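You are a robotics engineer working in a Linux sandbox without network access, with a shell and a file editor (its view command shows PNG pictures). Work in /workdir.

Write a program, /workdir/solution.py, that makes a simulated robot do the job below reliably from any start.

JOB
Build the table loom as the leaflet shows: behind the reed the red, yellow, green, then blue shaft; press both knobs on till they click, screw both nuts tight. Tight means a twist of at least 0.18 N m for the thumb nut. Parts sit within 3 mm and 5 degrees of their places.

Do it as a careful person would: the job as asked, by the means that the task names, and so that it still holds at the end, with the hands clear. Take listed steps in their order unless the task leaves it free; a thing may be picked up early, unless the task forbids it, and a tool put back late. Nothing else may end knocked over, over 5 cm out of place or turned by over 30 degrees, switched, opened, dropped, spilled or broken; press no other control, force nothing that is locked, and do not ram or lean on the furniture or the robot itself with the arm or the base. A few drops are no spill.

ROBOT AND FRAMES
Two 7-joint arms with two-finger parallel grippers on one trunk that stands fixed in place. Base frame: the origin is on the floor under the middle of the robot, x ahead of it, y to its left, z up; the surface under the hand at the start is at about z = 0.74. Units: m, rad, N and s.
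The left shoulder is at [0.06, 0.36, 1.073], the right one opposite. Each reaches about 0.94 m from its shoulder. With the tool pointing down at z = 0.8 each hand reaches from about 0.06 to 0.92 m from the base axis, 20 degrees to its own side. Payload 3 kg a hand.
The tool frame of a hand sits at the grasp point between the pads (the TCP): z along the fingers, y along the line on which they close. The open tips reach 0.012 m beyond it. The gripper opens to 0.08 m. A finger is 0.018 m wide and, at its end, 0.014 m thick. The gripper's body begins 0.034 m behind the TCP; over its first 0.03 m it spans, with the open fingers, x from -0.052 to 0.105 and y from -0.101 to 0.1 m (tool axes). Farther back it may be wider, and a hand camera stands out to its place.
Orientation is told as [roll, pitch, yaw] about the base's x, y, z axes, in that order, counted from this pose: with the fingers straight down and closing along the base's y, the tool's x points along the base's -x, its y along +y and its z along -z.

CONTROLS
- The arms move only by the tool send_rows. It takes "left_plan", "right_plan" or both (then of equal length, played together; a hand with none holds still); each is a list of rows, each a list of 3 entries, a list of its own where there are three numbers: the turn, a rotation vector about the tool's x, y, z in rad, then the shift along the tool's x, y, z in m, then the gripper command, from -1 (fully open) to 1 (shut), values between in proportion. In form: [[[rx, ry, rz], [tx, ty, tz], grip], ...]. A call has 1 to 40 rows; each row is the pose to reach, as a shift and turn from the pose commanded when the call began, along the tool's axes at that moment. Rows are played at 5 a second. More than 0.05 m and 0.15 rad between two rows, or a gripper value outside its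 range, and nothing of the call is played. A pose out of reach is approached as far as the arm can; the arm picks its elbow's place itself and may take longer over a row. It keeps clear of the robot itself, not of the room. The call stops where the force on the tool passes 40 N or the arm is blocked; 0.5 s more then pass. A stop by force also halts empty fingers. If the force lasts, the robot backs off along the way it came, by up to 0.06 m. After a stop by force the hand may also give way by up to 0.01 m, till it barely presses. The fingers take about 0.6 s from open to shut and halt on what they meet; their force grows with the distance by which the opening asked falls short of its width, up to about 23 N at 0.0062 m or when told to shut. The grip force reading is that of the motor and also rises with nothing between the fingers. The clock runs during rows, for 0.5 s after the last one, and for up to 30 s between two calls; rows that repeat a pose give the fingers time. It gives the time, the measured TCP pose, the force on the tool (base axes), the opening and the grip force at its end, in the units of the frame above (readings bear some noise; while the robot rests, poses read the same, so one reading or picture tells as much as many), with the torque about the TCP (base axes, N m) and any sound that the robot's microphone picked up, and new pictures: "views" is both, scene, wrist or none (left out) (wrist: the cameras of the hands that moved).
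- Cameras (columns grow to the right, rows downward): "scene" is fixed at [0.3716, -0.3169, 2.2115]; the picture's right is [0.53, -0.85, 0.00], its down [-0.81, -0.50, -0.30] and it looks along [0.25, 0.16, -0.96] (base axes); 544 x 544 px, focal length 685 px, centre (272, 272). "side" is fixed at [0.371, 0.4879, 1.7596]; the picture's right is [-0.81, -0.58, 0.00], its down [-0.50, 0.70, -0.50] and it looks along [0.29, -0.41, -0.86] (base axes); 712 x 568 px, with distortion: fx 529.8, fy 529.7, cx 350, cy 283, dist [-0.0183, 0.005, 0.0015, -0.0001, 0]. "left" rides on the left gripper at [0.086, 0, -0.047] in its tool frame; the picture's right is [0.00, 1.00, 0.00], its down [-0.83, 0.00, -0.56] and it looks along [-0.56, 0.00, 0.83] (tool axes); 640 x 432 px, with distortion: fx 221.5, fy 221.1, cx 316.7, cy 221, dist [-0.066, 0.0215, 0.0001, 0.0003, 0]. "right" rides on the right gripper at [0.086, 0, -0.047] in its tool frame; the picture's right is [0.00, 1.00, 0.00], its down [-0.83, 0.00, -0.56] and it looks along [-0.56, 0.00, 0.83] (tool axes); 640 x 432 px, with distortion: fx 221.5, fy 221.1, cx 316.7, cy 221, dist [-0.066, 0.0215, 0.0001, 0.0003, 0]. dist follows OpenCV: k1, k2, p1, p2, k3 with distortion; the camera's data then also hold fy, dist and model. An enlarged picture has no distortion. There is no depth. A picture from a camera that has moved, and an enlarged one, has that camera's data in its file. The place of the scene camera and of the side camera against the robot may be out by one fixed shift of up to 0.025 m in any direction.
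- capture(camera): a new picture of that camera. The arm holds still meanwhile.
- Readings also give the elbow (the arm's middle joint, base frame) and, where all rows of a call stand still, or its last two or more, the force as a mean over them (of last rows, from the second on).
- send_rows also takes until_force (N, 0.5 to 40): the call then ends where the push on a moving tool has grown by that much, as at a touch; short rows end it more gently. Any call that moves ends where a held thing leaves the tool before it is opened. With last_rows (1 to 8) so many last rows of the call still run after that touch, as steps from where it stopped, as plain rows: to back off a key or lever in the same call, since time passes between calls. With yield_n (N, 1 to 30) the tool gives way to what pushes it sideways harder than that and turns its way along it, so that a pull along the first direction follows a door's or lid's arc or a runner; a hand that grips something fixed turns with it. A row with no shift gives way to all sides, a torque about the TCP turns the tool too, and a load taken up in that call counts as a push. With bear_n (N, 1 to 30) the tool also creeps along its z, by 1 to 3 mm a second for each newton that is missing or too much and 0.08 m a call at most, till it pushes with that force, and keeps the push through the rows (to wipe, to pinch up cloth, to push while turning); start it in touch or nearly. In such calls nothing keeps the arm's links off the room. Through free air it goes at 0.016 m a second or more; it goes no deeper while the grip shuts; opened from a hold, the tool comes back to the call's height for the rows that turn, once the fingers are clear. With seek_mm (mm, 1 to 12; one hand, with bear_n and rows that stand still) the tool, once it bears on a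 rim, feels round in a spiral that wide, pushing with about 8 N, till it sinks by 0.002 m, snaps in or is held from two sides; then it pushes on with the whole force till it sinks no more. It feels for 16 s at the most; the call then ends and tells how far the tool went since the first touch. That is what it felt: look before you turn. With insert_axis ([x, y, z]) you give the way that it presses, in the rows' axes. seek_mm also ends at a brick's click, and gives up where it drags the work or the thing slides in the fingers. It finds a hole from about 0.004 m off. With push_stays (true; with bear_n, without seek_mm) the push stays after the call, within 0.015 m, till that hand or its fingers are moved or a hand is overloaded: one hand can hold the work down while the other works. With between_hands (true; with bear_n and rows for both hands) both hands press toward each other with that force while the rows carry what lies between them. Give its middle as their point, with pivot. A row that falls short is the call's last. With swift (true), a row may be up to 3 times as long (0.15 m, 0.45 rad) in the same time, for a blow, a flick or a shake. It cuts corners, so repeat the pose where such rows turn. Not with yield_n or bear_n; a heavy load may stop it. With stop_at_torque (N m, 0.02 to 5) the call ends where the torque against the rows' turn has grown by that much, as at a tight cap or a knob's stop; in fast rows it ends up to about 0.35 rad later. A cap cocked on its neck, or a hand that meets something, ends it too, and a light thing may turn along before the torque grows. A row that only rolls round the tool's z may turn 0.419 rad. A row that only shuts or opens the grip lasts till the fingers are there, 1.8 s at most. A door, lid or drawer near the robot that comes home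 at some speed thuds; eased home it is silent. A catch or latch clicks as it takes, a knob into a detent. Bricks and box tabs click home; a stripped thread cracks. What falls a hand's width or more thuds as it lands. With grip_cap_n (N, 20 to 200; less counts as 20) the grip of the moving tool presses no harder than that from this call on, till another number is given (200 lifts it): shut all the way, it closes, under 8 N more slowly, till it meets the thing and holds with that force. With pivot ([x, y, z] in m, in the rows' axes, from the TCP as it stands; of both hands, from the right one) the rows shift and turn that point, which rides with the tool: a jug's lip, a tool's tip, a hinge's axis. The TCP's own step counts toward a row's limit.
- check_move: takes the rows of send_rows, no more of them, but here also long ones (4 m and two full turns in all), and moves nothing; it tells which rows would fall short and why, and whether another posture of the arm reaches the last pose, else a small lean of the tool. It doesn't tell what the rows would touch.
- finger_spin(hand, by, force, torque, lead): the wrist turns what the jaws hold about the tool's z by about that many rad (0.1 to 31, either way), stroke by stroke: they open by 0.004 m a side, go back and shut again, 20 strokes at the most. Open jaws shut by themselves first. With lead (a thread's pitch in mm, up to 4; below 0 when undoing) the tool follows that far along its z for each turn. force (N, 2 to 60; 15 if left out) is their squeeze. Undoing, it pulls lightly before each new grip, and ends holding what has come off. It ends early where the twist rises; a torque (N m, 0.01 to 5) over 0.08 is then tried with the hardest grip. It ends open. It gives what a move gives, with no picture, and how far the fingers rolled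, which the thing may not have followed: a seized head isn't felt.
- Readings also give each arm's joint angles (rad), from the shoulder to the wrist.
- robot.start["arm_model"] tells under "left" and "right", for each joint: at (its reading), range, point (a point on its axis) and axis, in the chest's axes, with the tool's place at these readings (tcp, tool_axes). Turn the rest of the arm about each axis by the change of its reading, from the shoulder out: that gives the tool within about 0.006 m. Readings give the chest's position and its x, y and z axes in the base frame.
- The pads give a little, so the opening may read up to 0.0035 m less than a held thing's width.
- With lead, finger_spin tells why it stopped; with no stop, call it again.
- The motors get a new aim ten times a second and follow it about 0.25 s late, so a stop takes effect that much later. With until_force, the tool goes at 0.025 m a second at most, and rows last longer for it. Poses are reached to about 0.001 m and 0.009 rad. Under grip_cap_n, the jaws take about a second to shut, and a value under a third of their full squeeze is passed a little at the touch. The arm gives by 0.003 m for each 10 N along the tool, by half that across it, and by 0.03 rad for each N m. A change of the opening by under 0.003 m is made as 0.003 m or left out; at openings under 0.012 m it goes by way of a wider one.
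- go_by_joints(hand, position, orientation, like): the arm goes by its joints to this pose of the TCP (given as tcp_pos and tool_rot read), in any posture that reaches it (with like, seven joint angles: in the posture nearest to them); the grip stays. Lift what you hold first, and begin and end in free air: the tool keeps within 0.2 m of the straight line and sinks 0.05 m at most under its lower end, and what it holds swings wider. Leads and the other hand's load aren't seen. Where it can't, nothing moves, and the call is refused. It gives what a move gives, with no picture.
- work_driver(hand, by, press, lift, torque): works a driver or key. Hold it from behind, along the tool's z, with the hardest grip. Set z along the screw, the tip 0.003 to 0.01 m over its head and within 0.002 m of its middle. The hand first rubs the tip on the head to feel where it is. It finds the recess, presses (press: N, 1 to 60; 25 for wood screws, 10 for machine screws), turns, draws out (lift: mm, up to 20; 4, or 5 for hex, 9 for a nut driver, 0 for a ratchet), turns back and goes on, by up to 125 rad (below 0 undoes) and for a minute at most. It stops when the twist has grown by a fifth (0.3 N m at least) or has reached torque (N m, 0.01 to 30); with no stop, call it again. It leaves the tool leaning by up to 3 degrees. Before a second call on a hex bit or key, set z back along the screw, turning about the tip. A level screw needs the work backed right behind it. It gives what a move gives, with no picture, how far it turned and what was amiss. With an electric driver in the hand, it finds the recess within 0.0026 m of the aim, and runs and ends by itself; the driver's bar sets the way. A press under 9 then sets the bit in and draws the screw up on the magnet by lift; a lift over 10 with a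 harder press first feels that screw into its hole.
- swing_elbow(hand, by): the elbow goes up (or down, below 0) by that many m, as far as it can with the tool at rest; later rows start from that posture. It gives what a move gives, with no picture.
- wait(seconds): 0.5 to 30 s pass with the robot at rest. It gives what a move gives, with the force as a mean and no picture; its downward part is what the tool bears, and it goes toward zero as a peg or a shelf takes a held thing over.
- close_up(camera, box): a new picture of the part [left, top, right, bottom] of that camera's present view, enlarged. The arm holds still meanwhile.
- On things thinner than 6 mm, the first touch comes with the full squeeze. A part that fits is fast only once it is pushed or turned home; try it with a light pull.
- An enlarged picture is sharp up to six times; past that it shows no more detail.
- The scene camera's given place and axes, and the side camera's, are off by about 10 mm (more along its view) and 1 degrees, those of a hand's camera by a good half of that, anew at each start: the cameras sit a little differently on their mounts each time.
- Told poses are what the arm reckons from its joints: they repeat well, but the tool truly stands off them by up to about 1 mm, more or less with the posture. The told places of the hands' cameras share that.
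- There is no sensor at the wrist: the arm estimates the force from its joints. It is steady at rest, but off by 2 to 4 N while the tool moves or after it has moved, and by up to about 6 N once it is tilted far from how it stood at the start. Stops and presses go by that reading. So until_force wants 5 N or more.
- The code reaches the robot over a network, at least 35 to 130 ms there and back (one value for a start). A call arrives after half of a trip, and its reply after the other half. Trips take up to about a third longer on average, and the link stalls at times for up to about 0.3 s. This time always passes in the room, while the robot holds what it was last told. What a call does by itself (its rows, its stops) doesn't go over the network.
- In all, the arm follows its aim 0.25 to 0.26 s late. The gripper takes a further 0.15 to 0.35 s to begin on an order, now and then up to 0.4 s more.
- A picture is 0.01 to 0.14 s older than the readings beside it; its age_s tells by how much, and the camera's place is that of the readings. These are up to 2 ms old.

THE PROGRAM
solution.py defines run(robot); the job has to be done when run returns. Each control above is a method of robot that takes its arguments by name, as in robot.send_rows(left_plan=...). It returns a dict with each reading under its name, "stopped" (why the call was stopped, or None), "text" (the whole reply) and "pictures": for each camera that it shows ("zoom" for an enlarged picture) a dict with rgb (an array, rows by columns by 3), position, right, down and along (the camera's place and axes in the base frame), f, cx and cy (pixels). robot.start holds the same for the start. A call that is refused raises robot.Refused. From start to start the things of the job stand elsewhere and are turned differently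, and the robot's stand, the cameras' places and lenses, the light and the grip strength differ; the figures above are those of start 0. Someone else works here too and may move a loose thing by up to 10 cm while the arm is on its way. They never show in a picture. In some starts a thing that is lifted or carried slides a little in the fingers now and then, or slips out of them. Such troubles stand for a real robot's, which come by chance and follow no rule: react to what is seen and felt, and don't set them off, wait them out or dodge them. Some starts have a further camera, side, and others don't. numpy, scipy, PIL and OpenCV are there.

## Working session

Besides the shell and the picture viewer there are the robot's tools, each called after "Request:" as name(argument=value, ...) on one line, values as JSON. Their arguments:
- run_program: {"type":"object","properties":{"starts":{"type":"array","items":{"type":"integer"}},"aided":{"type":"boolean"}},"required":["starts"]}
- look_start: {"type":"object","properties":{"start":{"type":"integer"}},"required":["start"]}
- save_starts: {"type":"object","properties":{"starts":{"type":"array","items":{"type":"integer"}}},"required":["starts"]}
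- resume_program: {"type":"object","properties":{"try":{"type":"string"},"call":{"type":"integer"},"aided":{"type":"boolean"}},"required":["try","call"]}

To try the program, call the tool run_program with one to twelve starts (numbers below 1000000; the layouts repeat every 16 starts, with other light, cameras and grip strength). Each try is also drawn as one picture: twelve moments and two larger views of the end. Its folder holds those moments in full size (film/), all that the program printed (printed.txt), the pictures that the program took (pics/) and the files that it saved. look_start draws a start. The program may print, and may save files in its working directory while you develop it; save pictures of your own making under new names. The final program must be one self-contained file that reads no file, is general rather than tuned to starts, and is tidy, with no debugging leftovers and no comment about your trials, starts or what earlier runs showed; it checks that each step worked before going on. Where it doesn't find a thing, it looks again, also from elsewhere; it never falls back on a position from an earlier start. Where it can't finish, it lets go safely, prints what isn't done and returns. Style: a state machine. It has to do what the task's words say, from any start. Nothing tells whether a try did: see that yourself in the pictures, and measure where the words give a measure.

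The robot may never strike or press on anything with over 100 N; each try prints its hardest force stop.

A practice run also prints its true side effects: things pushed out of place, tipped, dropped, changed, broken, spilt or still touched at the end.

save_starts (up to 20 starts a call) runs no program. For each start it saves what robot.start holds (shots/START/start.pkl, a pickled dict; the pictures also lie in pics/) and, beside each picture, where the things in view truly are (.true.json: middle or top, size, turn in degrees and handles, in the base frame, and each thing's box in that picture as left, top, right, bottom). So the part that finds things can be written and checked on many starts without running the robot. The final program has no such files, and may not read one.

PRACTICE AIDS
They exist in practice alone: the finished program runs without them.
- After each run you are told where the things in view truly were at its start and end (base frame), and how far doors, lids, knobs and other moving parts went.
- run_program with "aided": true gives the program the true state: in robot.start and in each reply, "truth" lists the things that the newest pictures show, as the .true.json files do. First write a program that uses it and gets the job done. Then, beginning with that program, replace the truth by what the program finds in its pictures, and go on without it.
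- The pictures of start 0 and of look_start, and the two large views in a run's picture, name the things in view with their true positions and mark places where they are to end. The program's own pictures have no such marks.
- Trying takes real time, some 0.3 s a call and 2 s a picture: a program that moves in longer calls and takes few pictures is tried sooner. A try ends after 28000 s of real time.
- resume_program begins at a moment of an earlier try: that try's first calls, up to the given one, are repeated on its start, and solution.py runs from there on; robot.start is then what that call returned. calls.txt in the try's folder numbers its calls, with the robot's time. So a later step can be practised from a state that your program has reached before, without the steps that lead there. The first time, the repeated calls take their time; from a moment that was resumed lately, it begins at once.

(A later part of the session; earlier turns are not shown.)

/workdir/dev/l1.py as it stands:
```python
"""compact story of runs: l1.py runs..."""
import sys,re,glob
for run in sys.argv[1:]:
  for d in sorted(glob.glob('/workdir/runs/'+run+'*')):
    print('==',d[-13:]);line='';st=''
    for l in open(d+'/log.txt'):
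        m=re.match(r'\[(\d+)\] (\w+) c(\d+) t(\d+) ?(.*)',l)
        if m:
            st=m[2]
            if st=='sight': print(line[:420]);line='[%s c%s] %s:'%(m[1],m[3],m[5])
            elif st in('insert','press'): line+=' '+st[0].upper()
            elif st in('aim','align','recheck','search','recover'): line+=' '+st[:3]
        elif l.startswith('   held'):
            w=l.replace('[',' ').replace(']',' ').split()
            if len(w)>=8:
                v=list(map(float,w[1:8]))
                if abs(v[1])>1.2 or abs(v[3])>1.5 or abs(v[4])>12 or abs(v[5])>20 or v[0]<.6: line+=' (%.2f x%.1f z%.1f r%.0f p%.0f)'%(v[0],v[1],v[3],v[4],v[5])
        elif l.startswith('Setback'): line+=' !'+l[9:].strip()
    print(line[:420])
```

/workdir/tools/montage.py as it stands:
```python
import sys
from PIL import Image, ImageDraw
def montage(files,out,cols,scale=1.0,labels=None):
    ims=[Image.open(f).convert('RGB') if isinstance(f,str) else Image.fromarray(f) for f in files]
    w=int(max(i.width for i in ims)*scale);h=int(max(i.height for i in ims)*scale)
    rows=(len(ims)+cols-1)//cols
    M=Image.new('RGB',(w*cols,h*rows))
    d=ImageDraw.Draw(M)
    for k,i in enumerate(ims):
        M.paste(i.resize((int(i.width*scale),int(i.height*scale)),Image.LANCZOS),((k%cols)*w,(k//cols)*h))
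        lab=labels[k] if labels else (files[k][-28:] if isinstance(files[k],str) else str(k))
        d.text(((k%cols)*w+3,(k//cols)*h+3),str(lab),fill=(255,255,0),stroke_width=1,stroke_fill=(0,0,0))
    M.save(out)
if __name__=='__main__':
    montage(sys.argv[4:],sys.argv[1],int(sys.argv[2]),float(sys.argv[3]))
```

Request:
run_program(starts=[1012,1013,1010,1011])

```text
start 1012: the program ran to its end; ended at 2142 s after 1337 calls; force stops 0; side effects: none; picture: runs/046_start1012/film.png
truly, at the start (base frame, m): loom base middle [0.817, -0.155, 0.753], turned -85.0 degrees; loom side middle [0.815, 0.277, 0.79], turned -84.0 degrees; breast beam middle [0.84, 0.055, 0.753], turned 0.0 degrees; castle post middle [0.869, -0.579, 0.837], turned -81.0 degrees; loom side middle [0.852, 0.378, 0.79], turned -87.0 degrees; breast beam middle [0.78, 0.097, 0.753], turned 0.0 degrees; castle post middle [0.902, -0.688, 0.837], turned -67.0 degrees; cloth roller middle [0.588, -0.473, 0.761], turned 0.0 degrees; warp roller middle [0.662, -0.473, 0.761], turned 180.0 degrees; red heddle shaft middle [0.84, -0.44, 0.797], turned -90.0 degrees; yellow heddle shaft middle [0.756, -0.44, 0.797], turned -90.0 degrees; green heddle shaft middle [0.882, -0.44, 0.797], turned -90.0 degrees; blue heddle shaft middle [0.798, -0.44, 0.797], turned -90.0 degrees; loom reed middle [0.924, -0.44, 0.812], turned -90.0 degrees; reed cap middle [0.812, 0.14, 0.752], turned -2.0 degrees; castle top middle [0.816, 0.202, 0.748], turned -1.0 degrees
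truly, at the end (base frame, m): loom base middle [0.61, -0.156, 0.752], turned -90.0 degrees; loom side middle [0.609, -0.269, 0.799], turned -90.0 degrees; breast beam middle [0.477, -0.156, 0.845], turned -90.0 degrees; castle post middle [0.623, -0.069, 0.846], turned 90.0 degrees; loom side middle [0.609, -0.043, 0.799], turned -90.0 degrees; breast beam middle [0.741, -0.155, 0.847], turned 90.0 degrees; castle post middle [0.623, -0.242, 0.846], turned -90.0 degrees; cloth roller middle [0.517, -0.165, 0.817], turned 0.0 degrees; warp roller middle [0.701, -0.165, 0.819], turned -180.0 degrees; red heddle shaft middle [0.587, -0.156, 0.851], turned -90.0 degrees; yellow heddle shaft middle [0.611, -0.156, 0.851], turned -90.0 degrees; green heddle shaft middle [0.635, -0.156, 0.852], turned -90.0 degrees; blue heddle shaft middle [0.659, -0.156, 0.852], turned -90.0 degrees; loom reed middle [0.774, -0.442, 0.762], turned -88.0 degrees; reed cap middle [0.812, 0.14, 0.752], turned -2.0 degrees; castle top middle [0.622, -0.156, 0.922], turned -90.0 degrees
Setback: the knob is not where it was
Setback: the right hand did not get to its place: out of reach
Setback: the reed does not go in
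Setback: the reed is not where it was
Setback: the reed is not where it was
Setback: no reed is in sight

start 1013: the program ran to its end; ended at 1490 s after 817 calls; force stops 0; side effects: none; picture: runs/046_start1013/film.png
truly, at the start (base frame, m): loom base middle [0.731, -0.093, 0.753], turned -92.0 degrees; loom side middle [0.804, 0.346, 0.79], turned -84.0 degrees; breast beam middle [0.762, 0.09, 0.753], turned 2.0 degrees; castle post middle [0.916, -0.551, 0.837], turned -70.0 degrees; loom side middle [0.767, 0.404, 0.79], turned -93.0 degrees; breast beam middle [0.744, 0.141, 0.753], turned 3.0 degrees; castle post middle [0.753, -0.608, 0.837], turned -93.0 degrees; cloth roller middle [0.588, -0.423, 0.761], turned 0.0 degrees; warp roller middle [0.662, -0.423, 0.761], turned 180.0 degrees; red heddle shaft middle [0.84, -0.39, 0.797], turned -90.0 degrees; yellow heddle shaft middle [0.756, -0.39, 0.797], turned -90.0 degrees; green heddle shaft middle [0.882, -0.39, 0.797], turned -90.0 degrees; blue heddle shaft middle [0.798, -0.39, 0.797], turned -90.0 degrees; loom reed middle [0.924, -0.39, 0.812], turned -90.0 degrees; reed cap middle [0.854, 0.192, 0.752], turned -179.0 degrees; castle top middle [0.85, 0.266, 0.748], turned -171.0 degrees
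truly, at the end (base frame, m): loom base middle [0.609, -0.106, 0.752], turned -90.0 degrees; loom side middle [0.608, 0.007, 0.799], turned -90.0 degrees; breast beam middle [0.476, -0.107, 0.845], turned -90.0 degrees; castle post middle [0.623, -0.192, 0.846], turned -90.0 degrees; loom side middle [0.61, -0.219, 0.799], turned -90.0 degrees; breast beam middle [0.74, -0.105, 0.847], turned -89.0 degrees; castle post middle [0.621, -0.019, 0.846], turned 90.0 degrees; cloth roller middle [0.516, -0.116, 0.817], turned 1.0 degrees; warp roller middle [0.7, -0.114, 0.819], turned -179.0 degrees; red heddle shaft middle [0.585, -0.106, 0.851], turned -90.0 degrees; yellow heddle shaft middle [0.609, -0.106, 0.851], turned -90.0 degrees; green heddle shaft middle [0.633, -0.106, 0.852], turned -90.0 degrees; blue heddle shaft middle [0.657, -0.106, 0.852], turned -90.0 degrees; loom reed middle [0.906, -0.391, 0.762], turned -91.0 degrees; reed cap middle [0.854, 0.192, 0.752], turned -179.0 degrees; castle top middle [0.621, -0.106, 0.922], turned 91.0 degrees
Setback: the right hand did not get to its place: out of reach
Setback: the reed has slipped out of the fingers
Setback: no reed is in sight

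start 1010: the program ran to its end; ended at 1742 s after 994 calls; force stops 0; side effects: none; picture: runs/046_start1010/film.png
truly, at the start (base frame, m): loom base middle [0.785, -0.146, 0.753], turned -89.0 degrees; loom side middle [0.895, 0.306, 0.79], turned -90.0 degrees; breast beam middle [0.796, 0.034, 0.753], turned 6.0 degrees; castle post middle [0.869, -0.566, 0.837], turned -78.0 degrees; loom side middle [0.836, 0.362, 0.79], turned -94.0 degrees; breast beam middle [0.778, 0.105, 0.753], turned 1.0 degrees; castle post middle [0.726, -0.643, 0.837], turned -80.0 degrees; cloth roller middle [0.588, -0.473, 0.761], turned 0.0 degrees; warp roller middle [0.662, -0.473, 0.761], turned 180.0 degrees; red heddle shaft middle [0.84, -0.44, 0.797], turned -90.0 degrees; yellow heddle shaft middle [0.756, -0.44, 0.797], turned -90.0 degrees; green heddle shaft middle [0.882, -0.44, 0.797], turned -90.0 degrees; blue heddle shaft middle [0.798, -0.44, 0.797], turned -90.0 degrees; loom reed middle [0.924, -0.44, 0.812], turned -90.0 degrees; reed cap middle [0.8, 0.15, 0.752], turned 1.0 degrees; castle top middle [0.796, 0.207, 0.748], turned 3.0 degrees
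truly, at the end (base frame, m): loom base middle [0.614, -0.157, 0.752], turned -91.0 degrees; loom side middle [0.612, -0.269, 0.799], turned -91.0 degrees; breast beam middle [0.481, -0.156, 0.845], turned -91.0 degrees; castle post middle [0.626, -0.244, 0.846], turned -91.0 degrees; loom side middle [0.615, -0.044, 0.799], turned -91.0 degrees; breast beam middle [0.745, -0.157, 0.847], turned 89.0 degrees; castle post middle [0.628, -0.07, 0.846], turned 89.0 degrees; cloth roller middle [0.521, -0.165, 0.817], turned -1.0 degrees; warp roller middle [0.705, -0.167, 0.819], turned 179.0 degrees; red heddle shaft middle [0.59, -0.157, 0.851], turned -90.0 degrees; yellow heddle shaft middle [0.614, -0.157, 0.851], turned -90.0 degrees; green heddle shaft middle [0.638, -0.157, 0.852], turned -90.0 degrees; blue heddle shaft middle [0.663, -0.157, 0.852], turned -91.0 degrees; loom reed middle [0.555, -0.156, 0.816], turned -91.0 degrees; reed cap middle [0.555, -0.155, 0.885], turned -90.0 degrees; castle top middle [0.626, -0.157, 0.922], turned -90.0 degrees
Setback: the right hand did not get to its place: out of reach
Setback: the nut is not between the fingers
Setback: the right hand did not get to its place: out of reach
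All steps of the leaflet are done.

start 1011: the program ran to its end; ended at 1175 s after 661 calls; force stops 0; side effects: none; picture: runs/046_start1011/film.png
truly, at the start (base frame, m): loom base middle [0.824, -0.114, 0.753], turned -82.0 degrees; loom side middle [0.727, 0.331, 0.79], turned -94.0 degrees; breast beam middle [0.753, 0.081, 0.753], turned -3.0 degrees; castle post middle [0.776, -0.531, 0.837], turned -60.0 degrees; loom side middle [0.784, 0.452, 0.79], turned -107.0 degrees; breast beam middle [0.777, 0.139, 0.753], turned -1.0 degrees; castle post middle [0.934, -0.543, 0.837], turned -116.0 degrees; cloth roller middle [0.588, -0.423, 0.761], turned 0.0 degrees; warp roller middle [0.662, -0.423, 0.761], turned 180.0 degrees; red heddle shaft middle [0.84, -0.39, 0.797], turned -90.0 degrees; yellow heddle shaft middle [0.756, -0.39, 0.797], turned -90.0 degrees; green heddle shaft middle [0.882, -0.39, 0.797], turned -90.0 degrees; blue heddle shaft middle [0.798, -0.39, 0.797], turned -90.0 degrees; loom reed middle [0.924, -0.39, 0.812], turned -90.0 degrees; reed cap middle [0.801, 0.185, 0.752], turned 3.0 degrees; castle top middle [0.801, 0.255, 0.748], turned -3.0 degrees
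truly, at the end (base frame, m): loom base middle [0.611, -0.104, 0.752], turned -91.0 degrees; loom side middle [0.61, -0.217, 0.799], turned 89.0 degrees; breast beam middle [0.754, 0.095, 0.748], turned 0.0 degrees; castle post middle [0.776, -0.531, 0.837], turned -60.0 degrees; loom side middle [0.612, 0.009, 0.799], turned -91.0 degrees; breast beam middle [0.742, -0.105, 0.847], turned -90.0 degrees; castle post middle [0.934, -0.543, 0.837], turned -116.0 degrees; cloth roller middle [0.518, -0.113, 0.817], turned 0.0 degrees; warp roller middle [0.702, -0.115, 0.819], turned 180.0 degrees; red heddle shaft middle [0.84, -0.39, 0.797], turned -90.0 degrees; yellow heddle shaft middle [0.756, -0.39, 0.797], turned -90.0 degrees; green heddle shaft middle [0.882, -0.39, 0.797], turned -90.0 degrees; blue heddle shaft middle [0.798, -0.39, 0.797], turned -90.0 degrees; loom reed middle [0.924, -0.39, 0.812], turned -90.0 degrees; reed cap middle [0.801, 0.185, 0.752], turned 3.0 degrees; castle top middle [0.801, 0.255, 0.748], turned -3.0 degrees
Setback: the nut is not between the fingers
Setback: the beam has slipped out of the fingers
Setback: the beam is not where it was
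Setback: the beam is not where it was
Setback: the beam is not where it was
Setback: the beam is not where it was
Setback: the beam is not where it was
Setback: the beam is not between the fingers
Setback: the beam is not where it was
Setback: the beam is not where it was
Not done: front beam, left post, right post, red shaft, yellow shaft, green shaft, blue shaft, castle top, left nut, right nut, reed, reed cap
```

```bash
cd /workdir; OMP_NUM_THREADS=1 python3 dev/l1.py 046 | cut -c1-300
```

```text
== 046_start1010

[3 c50] park base r: sea
[8 c66] park base r: sea
[13 c83] right side l: aim I (0.74 x2.4 z1.6 r-0 p-31) aim (0.87 x1.6 z-2.6 r-1 p-15) I
[23 c149] left side l: aim I aim I
[33 c210] warp roller r: aim I
[41 c249] cloth roller r: aim I
[49 c290] warp knob r: ali P
[57 c324] cloth knob r: ali (0.95 x-0.1 z0.2 r0 p-67) P
[65 c352] back beam r: aim I
[73 c390] front beam l: aim !the right hand did not get to its place: out of reach rec aim I aim I
[86 c461] left post r: aim I
[94 c503] right post r: aim I aim I
[104 c568] red shaft r: aim I
[112 c606] yellow shaft r: aim I
[120 c647] green shaft r: aim I (0.89 x6.2 z0.3 r-1 p-2)
[128 c685] blue shaft r: aim I
[136 c724] castle top l: aim I
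[144 c765] left nut l: aim I
[156 c799] park nut l:
[161 c811] right nut r: !the nut is not between the fingers rec sea
[167 c834] right nut r: aim (0.92 x0.3 z-1.6 r0 p0) I
[179 c870] reed r: aim (0.82 x-0.1 z0.1 r26 p1) I
[187 c905] reed cap l: aim !the right hand did not get to its place: out of reach rec aim I (0.92 x-0.7 z-0.1 r-0 p45) aim I I (0.90 x-0.9 z0.4 r0 p55) I
== 046_start1011

[3 c49] park nut l: !the nut is not between the fingers rec sea
[9 c75] park nut r:
[14 c89] park base r: sea
[19 c105] park base r: sea
[24 c121] right side l: aim I aim I
[34 c183] left side l: aim I aim I
[44 c250] cloth roller r: aim I
[52 c288] warp roller r: aim I
[60 c327] warp knob r: ali P
[68 c360] park knob l:
[73 c374] cloth knob r: ali P
[81 c408] back beam l: aim I aim I (0.82 x-0.7 z-0.7 r0 p34) I I
[93 c479] front beam l: !the beam has slipped out of the fingers rec sea
[100 c504] front beam l: !the beam is not where it was rec sea
[105 c524] park beam l: !the beam is not where it was rec sea
[110 c545] front beam l: !the beam is not where it was rec sea
[115 c566] front beam l: !the beam is not where it was rec sea
[120 c587] front beam l: !the beam is not where it was rec sea
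[125 c608] front beam l: !the beam is not between the fingers rec sea
[131 c633] front beam l: !the beam is not where it was rec sea
[136 c653] front beam l: !the beam is not where it was
== 046_start1012

[3 c49] park nut r:
[8 c61] park base r: sea
[13 c77] park base r: sea
[18 c95] right side l: aim (0.74 x-1.9 z0.1 r-1 p-0) I aim I (0.95 x3.5 z0.1 r-0 p-39) I (0.93 x3.1 z-0.5 r-0 p-46) I
[30 c177] left side l: aim I aim I
[40 c241] cloth roller r: aim I
[48 c284] warp roller r: aim I
[56 c325] warp knob r: ali P
[64 c359] cloth knob r: !the knob is not where it was rec sea
[69 c377] cloth knob r: ali P
[77 c409] back beam r: aim I aim I
[87 c469] front beam l: aim !the right hand did not get to its place: out of reach rec aim (0.71 x1.4 z-0.4 r0 p-15) (0.84 x-2.6 z-0.6 r0 p8) I
[98 c519] left post r: aim I
[106 c561] right post r: aim I aim I (0.94 x-1.9 z-0.4 r0 p11) I (0.93 x-3.6 z-0.7 r0 p20) I (0.90 x-2.9 z-0.9 r0 p20) I (0.95 x-2.1 z-0.2 r-0 p11) aim I
[121 c672] red shaft r: aim I
[129 c711] yellow shaft r: aim I
[137 c750] green shaft r: aim (0.91 x-0.2 z2.1 r-5 p1) I (0.94 x5.6 z0.5 r-1 p-1)
[145 c788] blue shaft r: aim (0.94 x0.0 z-0.2 r-13 p1) I (0.76 x3.6 z0.4 r-0 p-5)
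[153 c828] castle top l: aim (0.68 x1.7 z1.0 r-0 p17) (0.88 x-1.8 z-1.8 r0 p-18) I
[161 c867] right nut r: aim (0.93 x1.3 z-1.5 r0 p-0) I
[173 c901] left nut l: aim I aim I I I
[189 c962] reed r: aim (0.69 x-0.8 z-0.7 r35 p4) (0.54 x-0.0 z0.1 r0 p-0) I aim (0.79 x0.3 z-0.1 r17 p-2) (0.51 x-0.0 z0.2 r-0 p1) I (0.75 x1.9 z-0.4 r0 p-18) I I I (0.76 x2.1 z-0.5 r0 p-13) aim (0.75 x-1.7 z1.3 r19 p16) (0.60 x1.3 z-1.3 r0 p-12) I (0.69 x0.5 z3.0 r-0 p-0) I I I aim (0.80 x-0.1 z-0.
[221 c1250] reed r: !the reed is not where it was rec sea
[226 c1293] reed r: !the reed is not where it was rec sea !no reed is in sight rec sea
== 046_start1013

[3 c48] park base l: sea
[8 c68] park base r: sea
[13 c86] right side l: aim I (0.91 x-2.6 z0.2 r0 p26) aim I
[23 c150] left side l: aim I
[31 c188] warp roller r: aim I
[39 c227] cloth roller r: aim I
[47 c267] warp knob r: ali P
[55 c299] cloth knob r: ali P
[63 c329] back beam l: aim I
[71 c371] front beam l: aim !the right hand did not get to its place: out of reach rec aim (0.78 x1.5 z-1.3 r0 p-1) I
[82 c417] left post r: aim I
[90 c460] right post r: aim I
[98 c501] red shaft r: aim I (0.75 x5.9 z-0.4 r-1 p-8)
[106 c543] yellow shaft r: aim I (0.76 x2.0 z0.2 r-0 p-6)
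[114 c584] green shaft r: aim I (0.85 x1.7 z0.5 r-0 p-4)
[122 c624] blue shaft r: aim I (0.66 x-1.6 z0.6 r-0 p-1)
[130 c663] castle top l: aim (0.86 x-0.1 z-3.2 r-0 p-2) I
[138 c703] right nut l: aim (0.91 x0.5 z-2.0 r0 p0) I
[150 c736] left nut l: aim (0.92 x1.0 z-1.6 r-0 p0) I
[161 c769] reed r: !the reed has slipped out of the fingers rec sea !no reed is in sight rec sea
```

```bash
cd /workdir && for d in runs/045* runs/046* runs/044* runs/043*; do echo $d $(cat $d/log_end.txt) $(wc -l < $d/calls.txt) $(ls -la --time-style=full-iso $d/log_end.txt | awk '{print $7}'); done; awk '/^\[189\]/,/^\[203\]/' runs/046_start1012/log.txt | cut -c1-160 | grep -v "   aim"; ls runs/046_start1012 | grep "ov_9[6-9]\|ov_10[0-2]"
```

```text
runs/045_start1008 real 2436 cpu 145 937 19:38:06.791551782
runs/045_start1010 real 1117 cpu 108 639 19:16:08.360926447
runs/046_start1010 real 3199 cpu 167 994 20:38:13.987241090
runs/046_start1011 real 1720 cpu 162 661 20:13:31.769701680
runs/046_start1012 real 4051 cpu 200 1337 20:52:26.828138944
runs/046_start1013 real 2749 cpu 159 817 20:30:44.692537601
runs/044_start1008 real 6774 cpu 256 4433 18:38:45.397150483
runs/044_start1009 real 4859 cpu 231 2467 18:06:50.314394044
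runs/044_start1010 real 5713 cpu 228 2610 18:21:03.125700742
runs/044_start1011 real 530 cpu 90 242 16:54:36.790077842
runs/043_start1006 real 2241 cpu 139 861 15:11:01.646447206
runs/043_start1007 real 2081 cpu 146 897 15:08:21.643676863
[189] sight c962 t1626 reed r
   sight 0.78 [-1.2 -1.4 -1.6 -1.  -0.2 -1.9]
[190] take c968 t1637 
   take 11.30 [  0.    1.8  -1.5 -12.3   1.    2.4] [-1.2  0.8  0.5]
[191] carry c971 t1642 
   carry 7.40
[192] aim c973 t1650 
   lookout 0.28 (-20, [0.29, -0.06, 0.96])
   watch 0.80 [0.1 0.8 0.2 4.3 0.9 0.7]
   held 0.69 [-0.8  4.2 -0.7 35.   3.6  1.5]
   base 0.85 [-0.6  0.1  0.1  0.6  2.5  4.3]
   goal [ 0.  0.  0. -0. -0.  0.]
   watch 0.81 [ 0.5  0.3  0.2  1.1 -0.5 -3.4]
   held 0.54 [-0.  -0.   0.1  0.  -0.3  0.6]
[193] insert c989 t1665 
   over [-0.3  0.  18.4 -4.5  4.   1.5]
   watch 0.78 [ 0.5  0.3  0.4  2.  -1.2 -3.4]
   held 0.68 [-0.2  0.1 -0.   0.1 -1.   1.2]
   sink [ 0.  -0.4 16.3 -2.8  1.   2. ] [16.4 16.3] [-0.4  0.6  1. ]
[194] aim c995 t1671 
   watch 0.79 [ 0.5  0.8  0.3  3.5 -0.9 -3.2]
   held 0.79 [ 0.3  2.2 -0.1 16.7 -1.6 -1.3]
   base 0.86 [-0.   0.   0.   0.4 -0.2  0.4]
   goal [ 0. -0.  0.  0.  0.  0.]
   watch 0.81 [ 0.5  0.4  0.2  0.8 -0.5 -3.9]
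   held 0.51 [-0.   0.   0.2 -0.1  0.8  0.8]
[195] insert c1009 t1681 
   over [ 0.2 -0.1 19.3 -1.6  2.   7.8]
   watch 0.82 [ 0.5  0.3  0.4  1.3 -0.9 -4.1]
   held 0.75 [  1.9   0.1  -0.4   0.1 -18.4   0. ]
   sink [  2.6  -1.4  15.4   1.5 -17.6   7.3] [13.9 16.9] [0.7 0.2 0.9]
[196] insert c1016 t1691 
   over [ 1.3  0.  19.7 -1.4 -4.3 -1. ]
   watch 0.81 [ 0.5  0.3  0.3  1.  -0.6 -3.7]
   held 0.71 [ 0.9 -0.   0.2 -0.  -3.5  1.1]
   sink [ 1.7 -0.1 15.7  3.4 -7.2  0.8] [15.  16.3] [ 1.6  1.3 -1.1]
[197] insert c1024 t1700 
   over [-0.6  0.3 19.1  1.5 -5.8  0.1]
   watch 0.81 [ 0.5  0.2  0.3  0.8 -0.6 -3.8]
   held 0.65 [-0.1 -0.   0.2 -0.  -0.9  0.5]
   sink [ 0.9  0.1 15.7  3.6 -7.7  1.3] [15.  16.3] [ 0.8  0.5 -1. ]
[198] insert c1030 t1705 
   over [-0.   0.5 18.7  1.5 -6.7  0.5]
   watch 0.82 [ 0.4  0.3  0.3  1.1 -0.6 -3.8]
   held 0.76 [  2.1   0.1  -0.5   0.1 -12.8  -0.3]
   sink [  1.2  -0.6  15.    0.1 -14.8   1.8] [13.7 16.2] [-0.8  0.5  0.2]
[199] aim c1037 t1715 
   watch 0.80 [ 0.4  0.7  0.4  3.4 -0.7 -3.4]
   held 0.75 [-1.7  2.4  1.3 19.2 15.8 -1.8]
   base 0.84 [ 0.2 -0.2  0.3 -0.6 -0.2  0.5]
   goal [ 0.  0.  0.  0.  0. -0.]
   watch 0.81 [ 0.3  0.5  0.   1.9 -0.6 -4.4]
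   held 0.60 [  1.3   0.2  -1.3   0.1 -12.5   0.9]
[200] insert c1051 t1725 
   over [-0.6 -1.1 18.3 -8.6 -0.3 -0.2]
   watch 0.84 [ 0.2  0.6  0.2  3.1 -1.  -4.3]
   held 0.69 [ 0.5 -0.1  3.  -0.1 -0.   1.4]
   sink [ 0.9 -2.4 17.9 -6.  -1.3  0.3] [17.8 18. ] [-1.7 -1.4  8.1]
[201] insert c1062 t1738 
   over [ 0.8  0.7 19.6  0.4  5.6  1. ]
   watch 0.83 [ 0.2  0.6  0.2  3.  -0.9 -4.4]
   held 0.73 [ 0.3 -0.  -1.2 -0.2 -3.   0.5]
   sink [ 1.3 -0.4 16.2  1.5  1.9  1. ] [16.3 16. ] [ 0.3  0.1 -1.2]
[202] insert c1068 t1743 
   over [ 0.5 -1.3 18.9 -0.8  3.7  1.5]
   watch 0.83 [ 0.3  0.6  0.1  2.7 -1.2 -4.7]
   held 0.73 [-0.7  0.1  0.1  0.5  4.1 -0. ]
   sink [ 0.9 -1.7 16.2  6.7 -0.1  0.7] [16.2 16.2] [ 0.1  1.6 -0.3]
[203] insert c1074 t1751 
ov_1006_aim.jpg
ov_1009_held.jpg
ov_1015_held.jpg
ov_101_sight.jpg
ov_1023_held.jpg
ov_1029_held.jpg
ov_968_sight.jpg
ov_978_held.jpg
ov_986_aim.jpg
ov_989_held.jpg
ov_994_held.jpg
ov_998_held.jpg
```

```bash
cd /workdir && python3 tools/montage.py tmp/m.jpg 1 1 runs/046_start1012/ov_978_held.jpg runs/046_start1012/ov_989_held.jpg runs/046_start1012/ov_994_held.jpg
```

```text
(no output)
```

View /workdir/tmp/m.jpg

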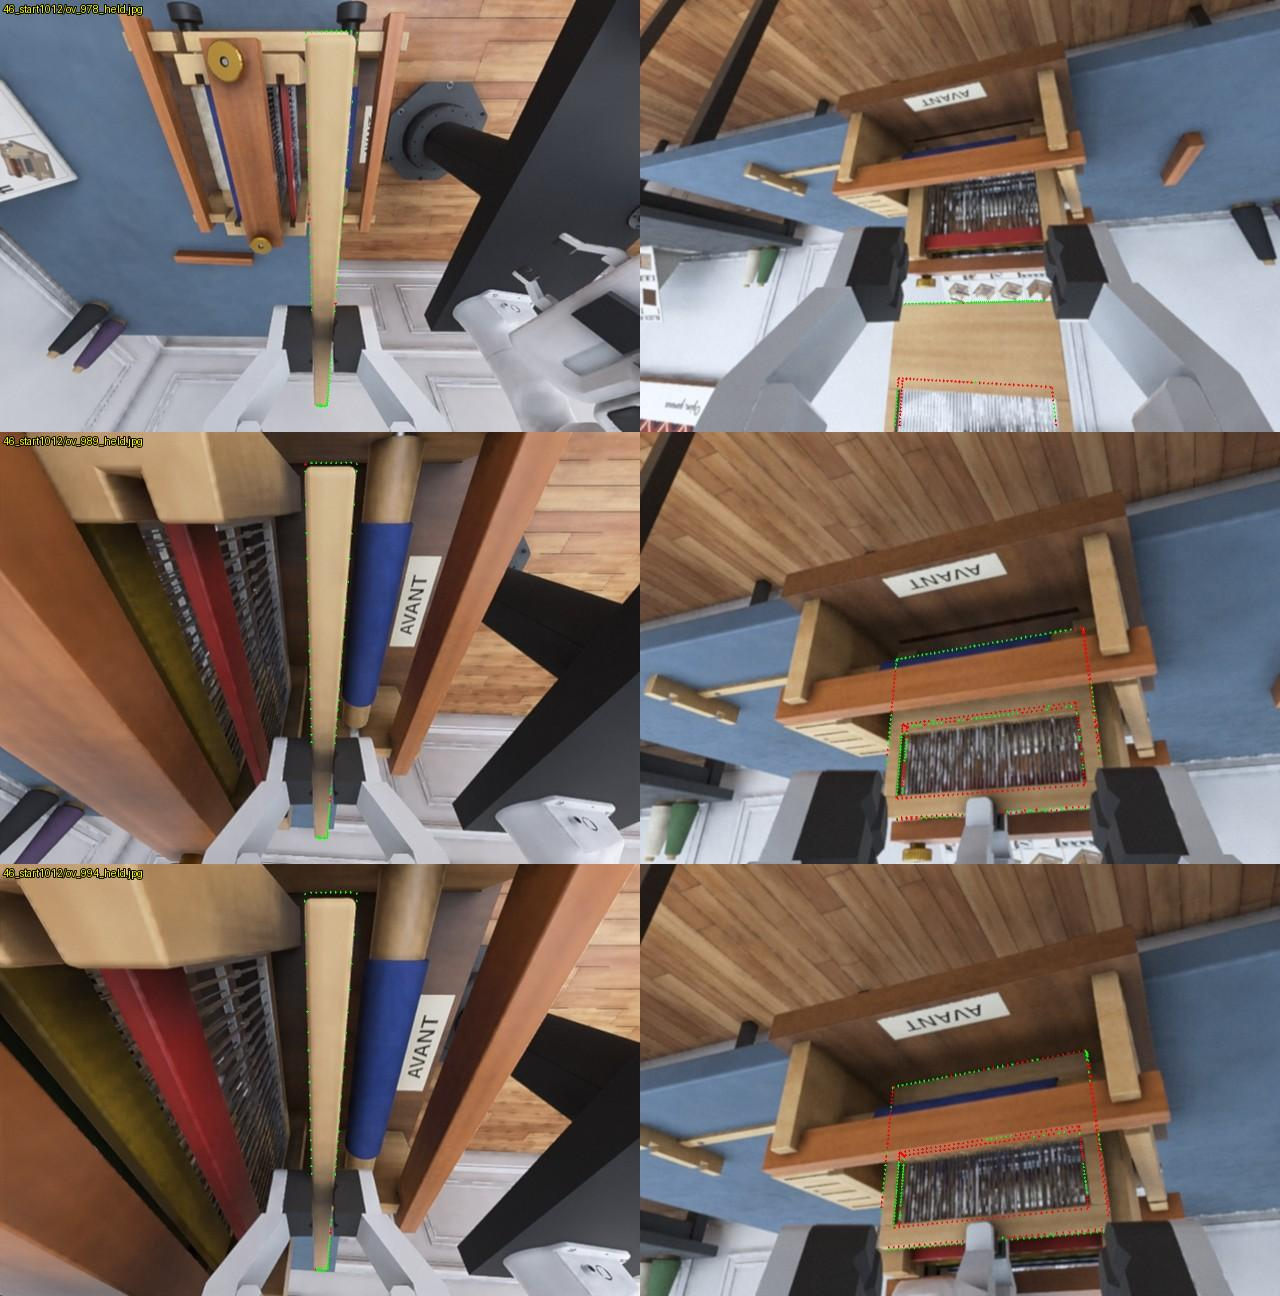

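```bash
cd /workdir && ls runs/04*/drop_*.pkl runs/04*/ov_*around*; python3 tools/montage.py tmp/m.jpg 1 1 runs/046_start1013/ov_*around* $(ls runs/046_start1012/ov_*around* | tail -1) $(ls runs/046_start1011/ov_*around* | sed -n 2p)
```

```text
runs/041_start1005/drop_00.pkl
runs/041_start1005/drop_02.pkl
runs/041_start1005/drop_03.pkl
runs/041_start1005/drop_04.pkl
runs/041_start1005/drop_05.pkl
runs/041_start1005/drop_07.pkl
runs/041_start1005/drop_08.pkl
runs/041_start1005/drop_11.pkl
runs/041_start1005/drop_12.pkl
runs/041_start1005/drop_13.pkl
runs/041_start1005/drop_14.pkl
runs/041_start1005/drop_16.pkl
runs/041_start1005/drop_18.pkl
runs/043_start1006/drop_307.pkl
runs/043_start1006/drop_833.pkl
runs/043_start1006/ov_307_around.jpg
runs/043_start1006/ov_833_around.jpg
runs/044_start1009/drop_176.pkl
runs/044_start1009/drop_1855.pkl
runs/044_start1009/drop_2245.pkl
runs/044_start1009/ov_176_around.jpg
runs/044_start1009/ov_1855_around.jpg
runs/044_start1009/ov_2245_around.jpg
runs/045_start1010/drop_573.pkl
runs/045_start1010/ov_573_around.jpg
runs/046_start1010/drop_828.pkl
runs/046_start1010/ov_828_around.jpg
runs/046_start1011/drop_065.pkl
runs/046_start1011/drop_498.pkl
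runs/046_start1011/drop_518.pkl
runs/046_start1011/drop_539.pkl
runs/046_start1011/drop_560.pkl
runs/046_start1011/drop_581.pkl
runs/046_start1011/drop_602.pkl
runs/046_start1011/drop_627.pkl
runs/046_start1011/drop_647.pkl
runs/046_start1011/ov_065_around.jpg
runs/046_start1011/ov_498_around.jpg
runs/046_start1011/ov_518_around.jpg
runs/046_start1011/ov_539_around.jpg
runs/046_start1011/ov_560_around.jpg
runs/046_start1011/ov_581_around.jpg
runs/046_start1011/ov_602_around.jpg
runs/046_start1011/ov_627_around.jpg
runs/046_start1011/ov_647_around.jpg
runs/046_start1012/drop_1264.pkl
runs/046_start1012/drop_1306.pkl
runs/046_start1012/drop_371.pkl
runs/046_start1012/ov_1264_around.jpg
runs/046_start1012/ov_1306_around.jpg
runs/046_start1012/ov_371_around.jpg
runs/046_start1013/drop_789.pkl
runs/046_start1013/ov_789_around.jpg
```

View /workdir/tmp/m.jpg

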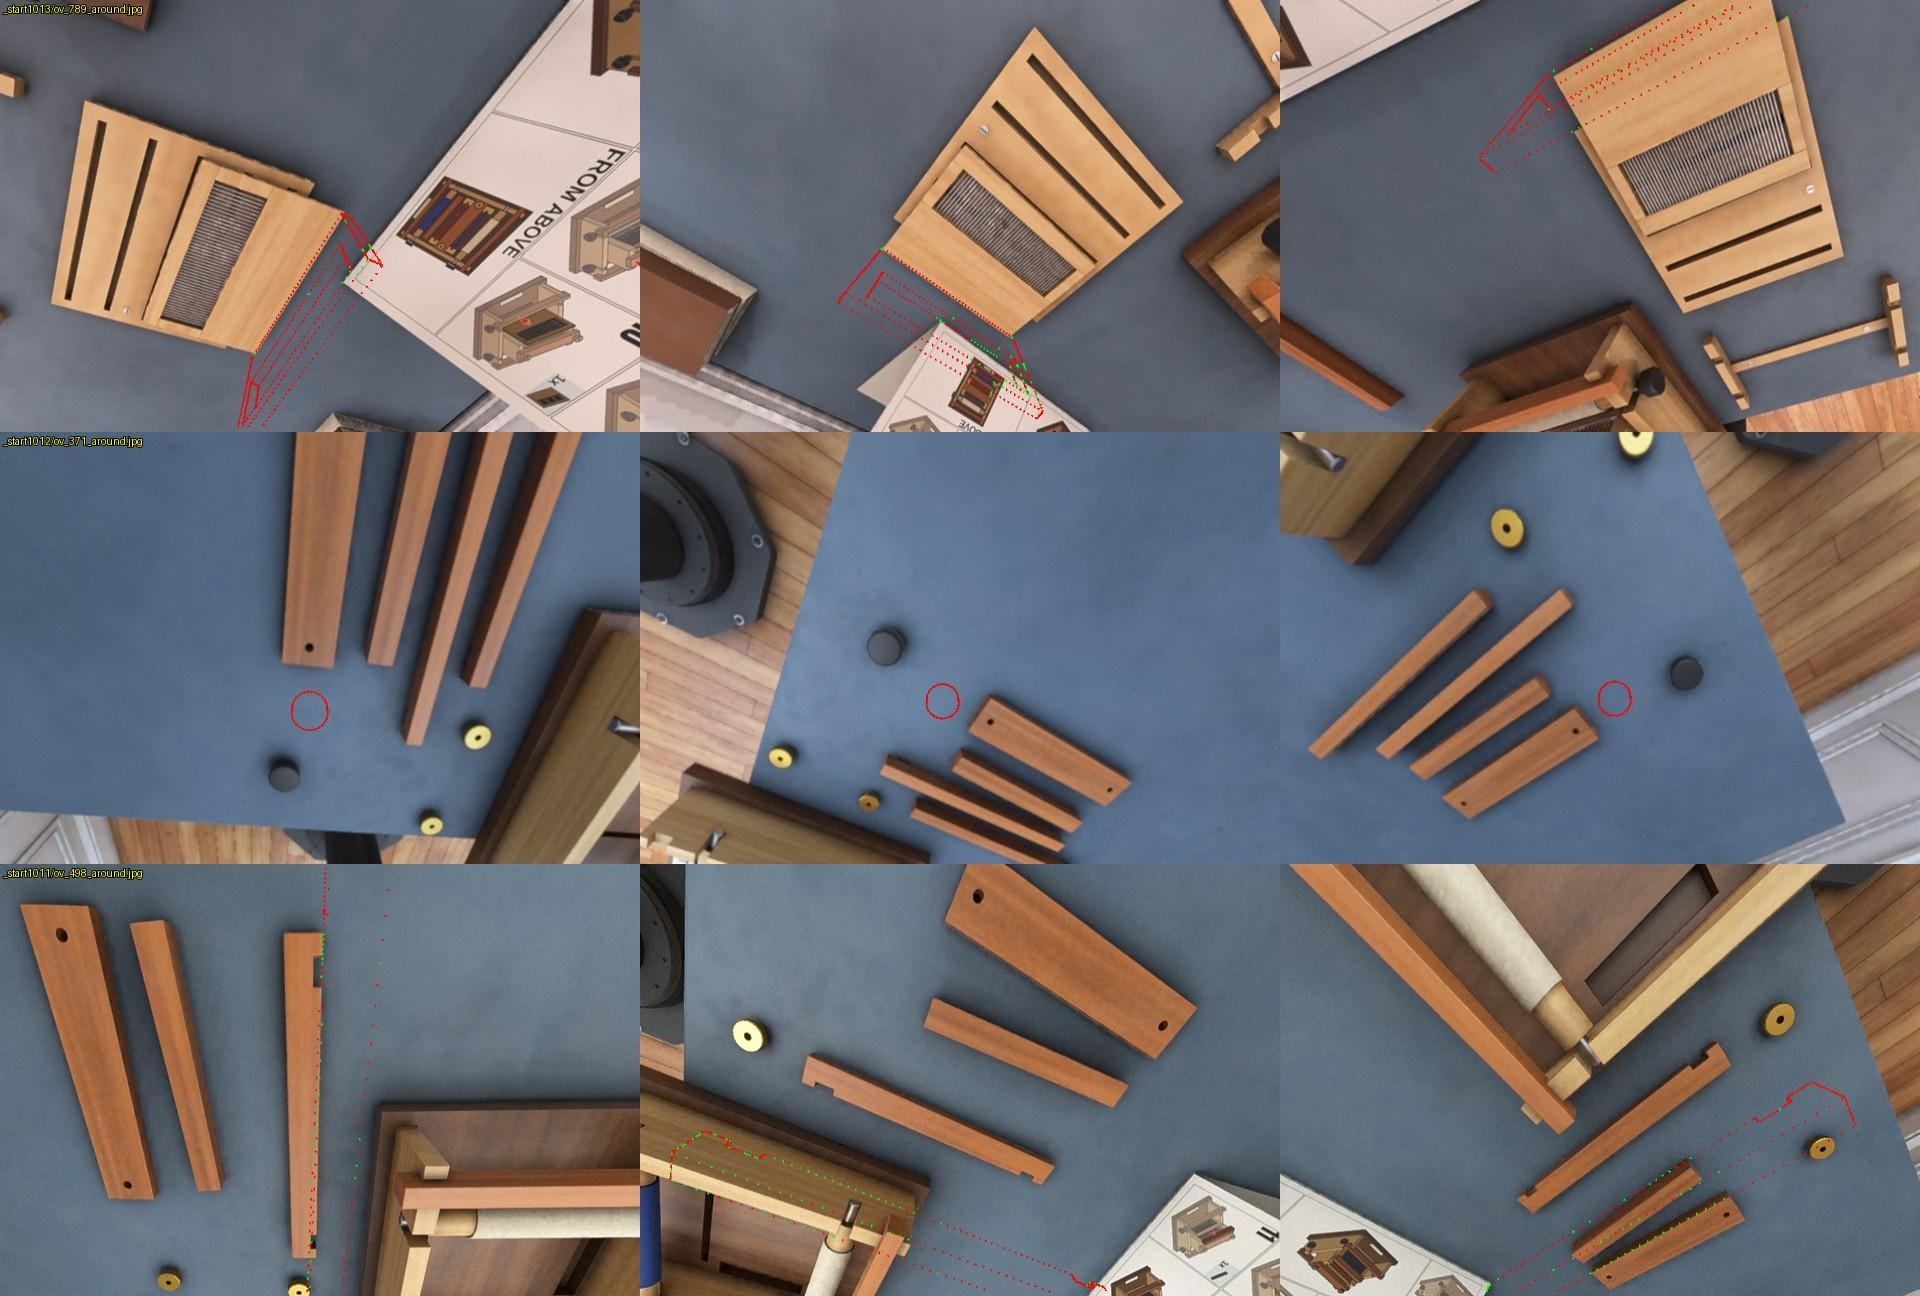

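```bash
cd /workdir; ls; wc -l src/*; ls runs | tail -20
```

```text
dev
log.txt
pics
runs
shots
solution.py
src
src_ctx6
src_ctx9
start0
tmp
tools
    79 src/10_geom.py
   185 src/20_shape.py
    47 src/25_parts.py
   214 src/30_view.py
   239 src/35_find.py
   206 src/40_arm.py
   144 src/50_bench.py
   344 src/60_plan.py
   289 src/70_hands.py
   444 src/90_machine.py
  2191 total
035_start1002
035_start1003
037_start1003
038_start1003
039_start1002
040_start1004
041_start1005
042_start1005
043_start1006
043_start1007
044_start1008
044_start1009
044_start1010
044_start1011
045_start1008
045_start1010
046_start1010
046_start1011
046_start1012
046_start1013
```

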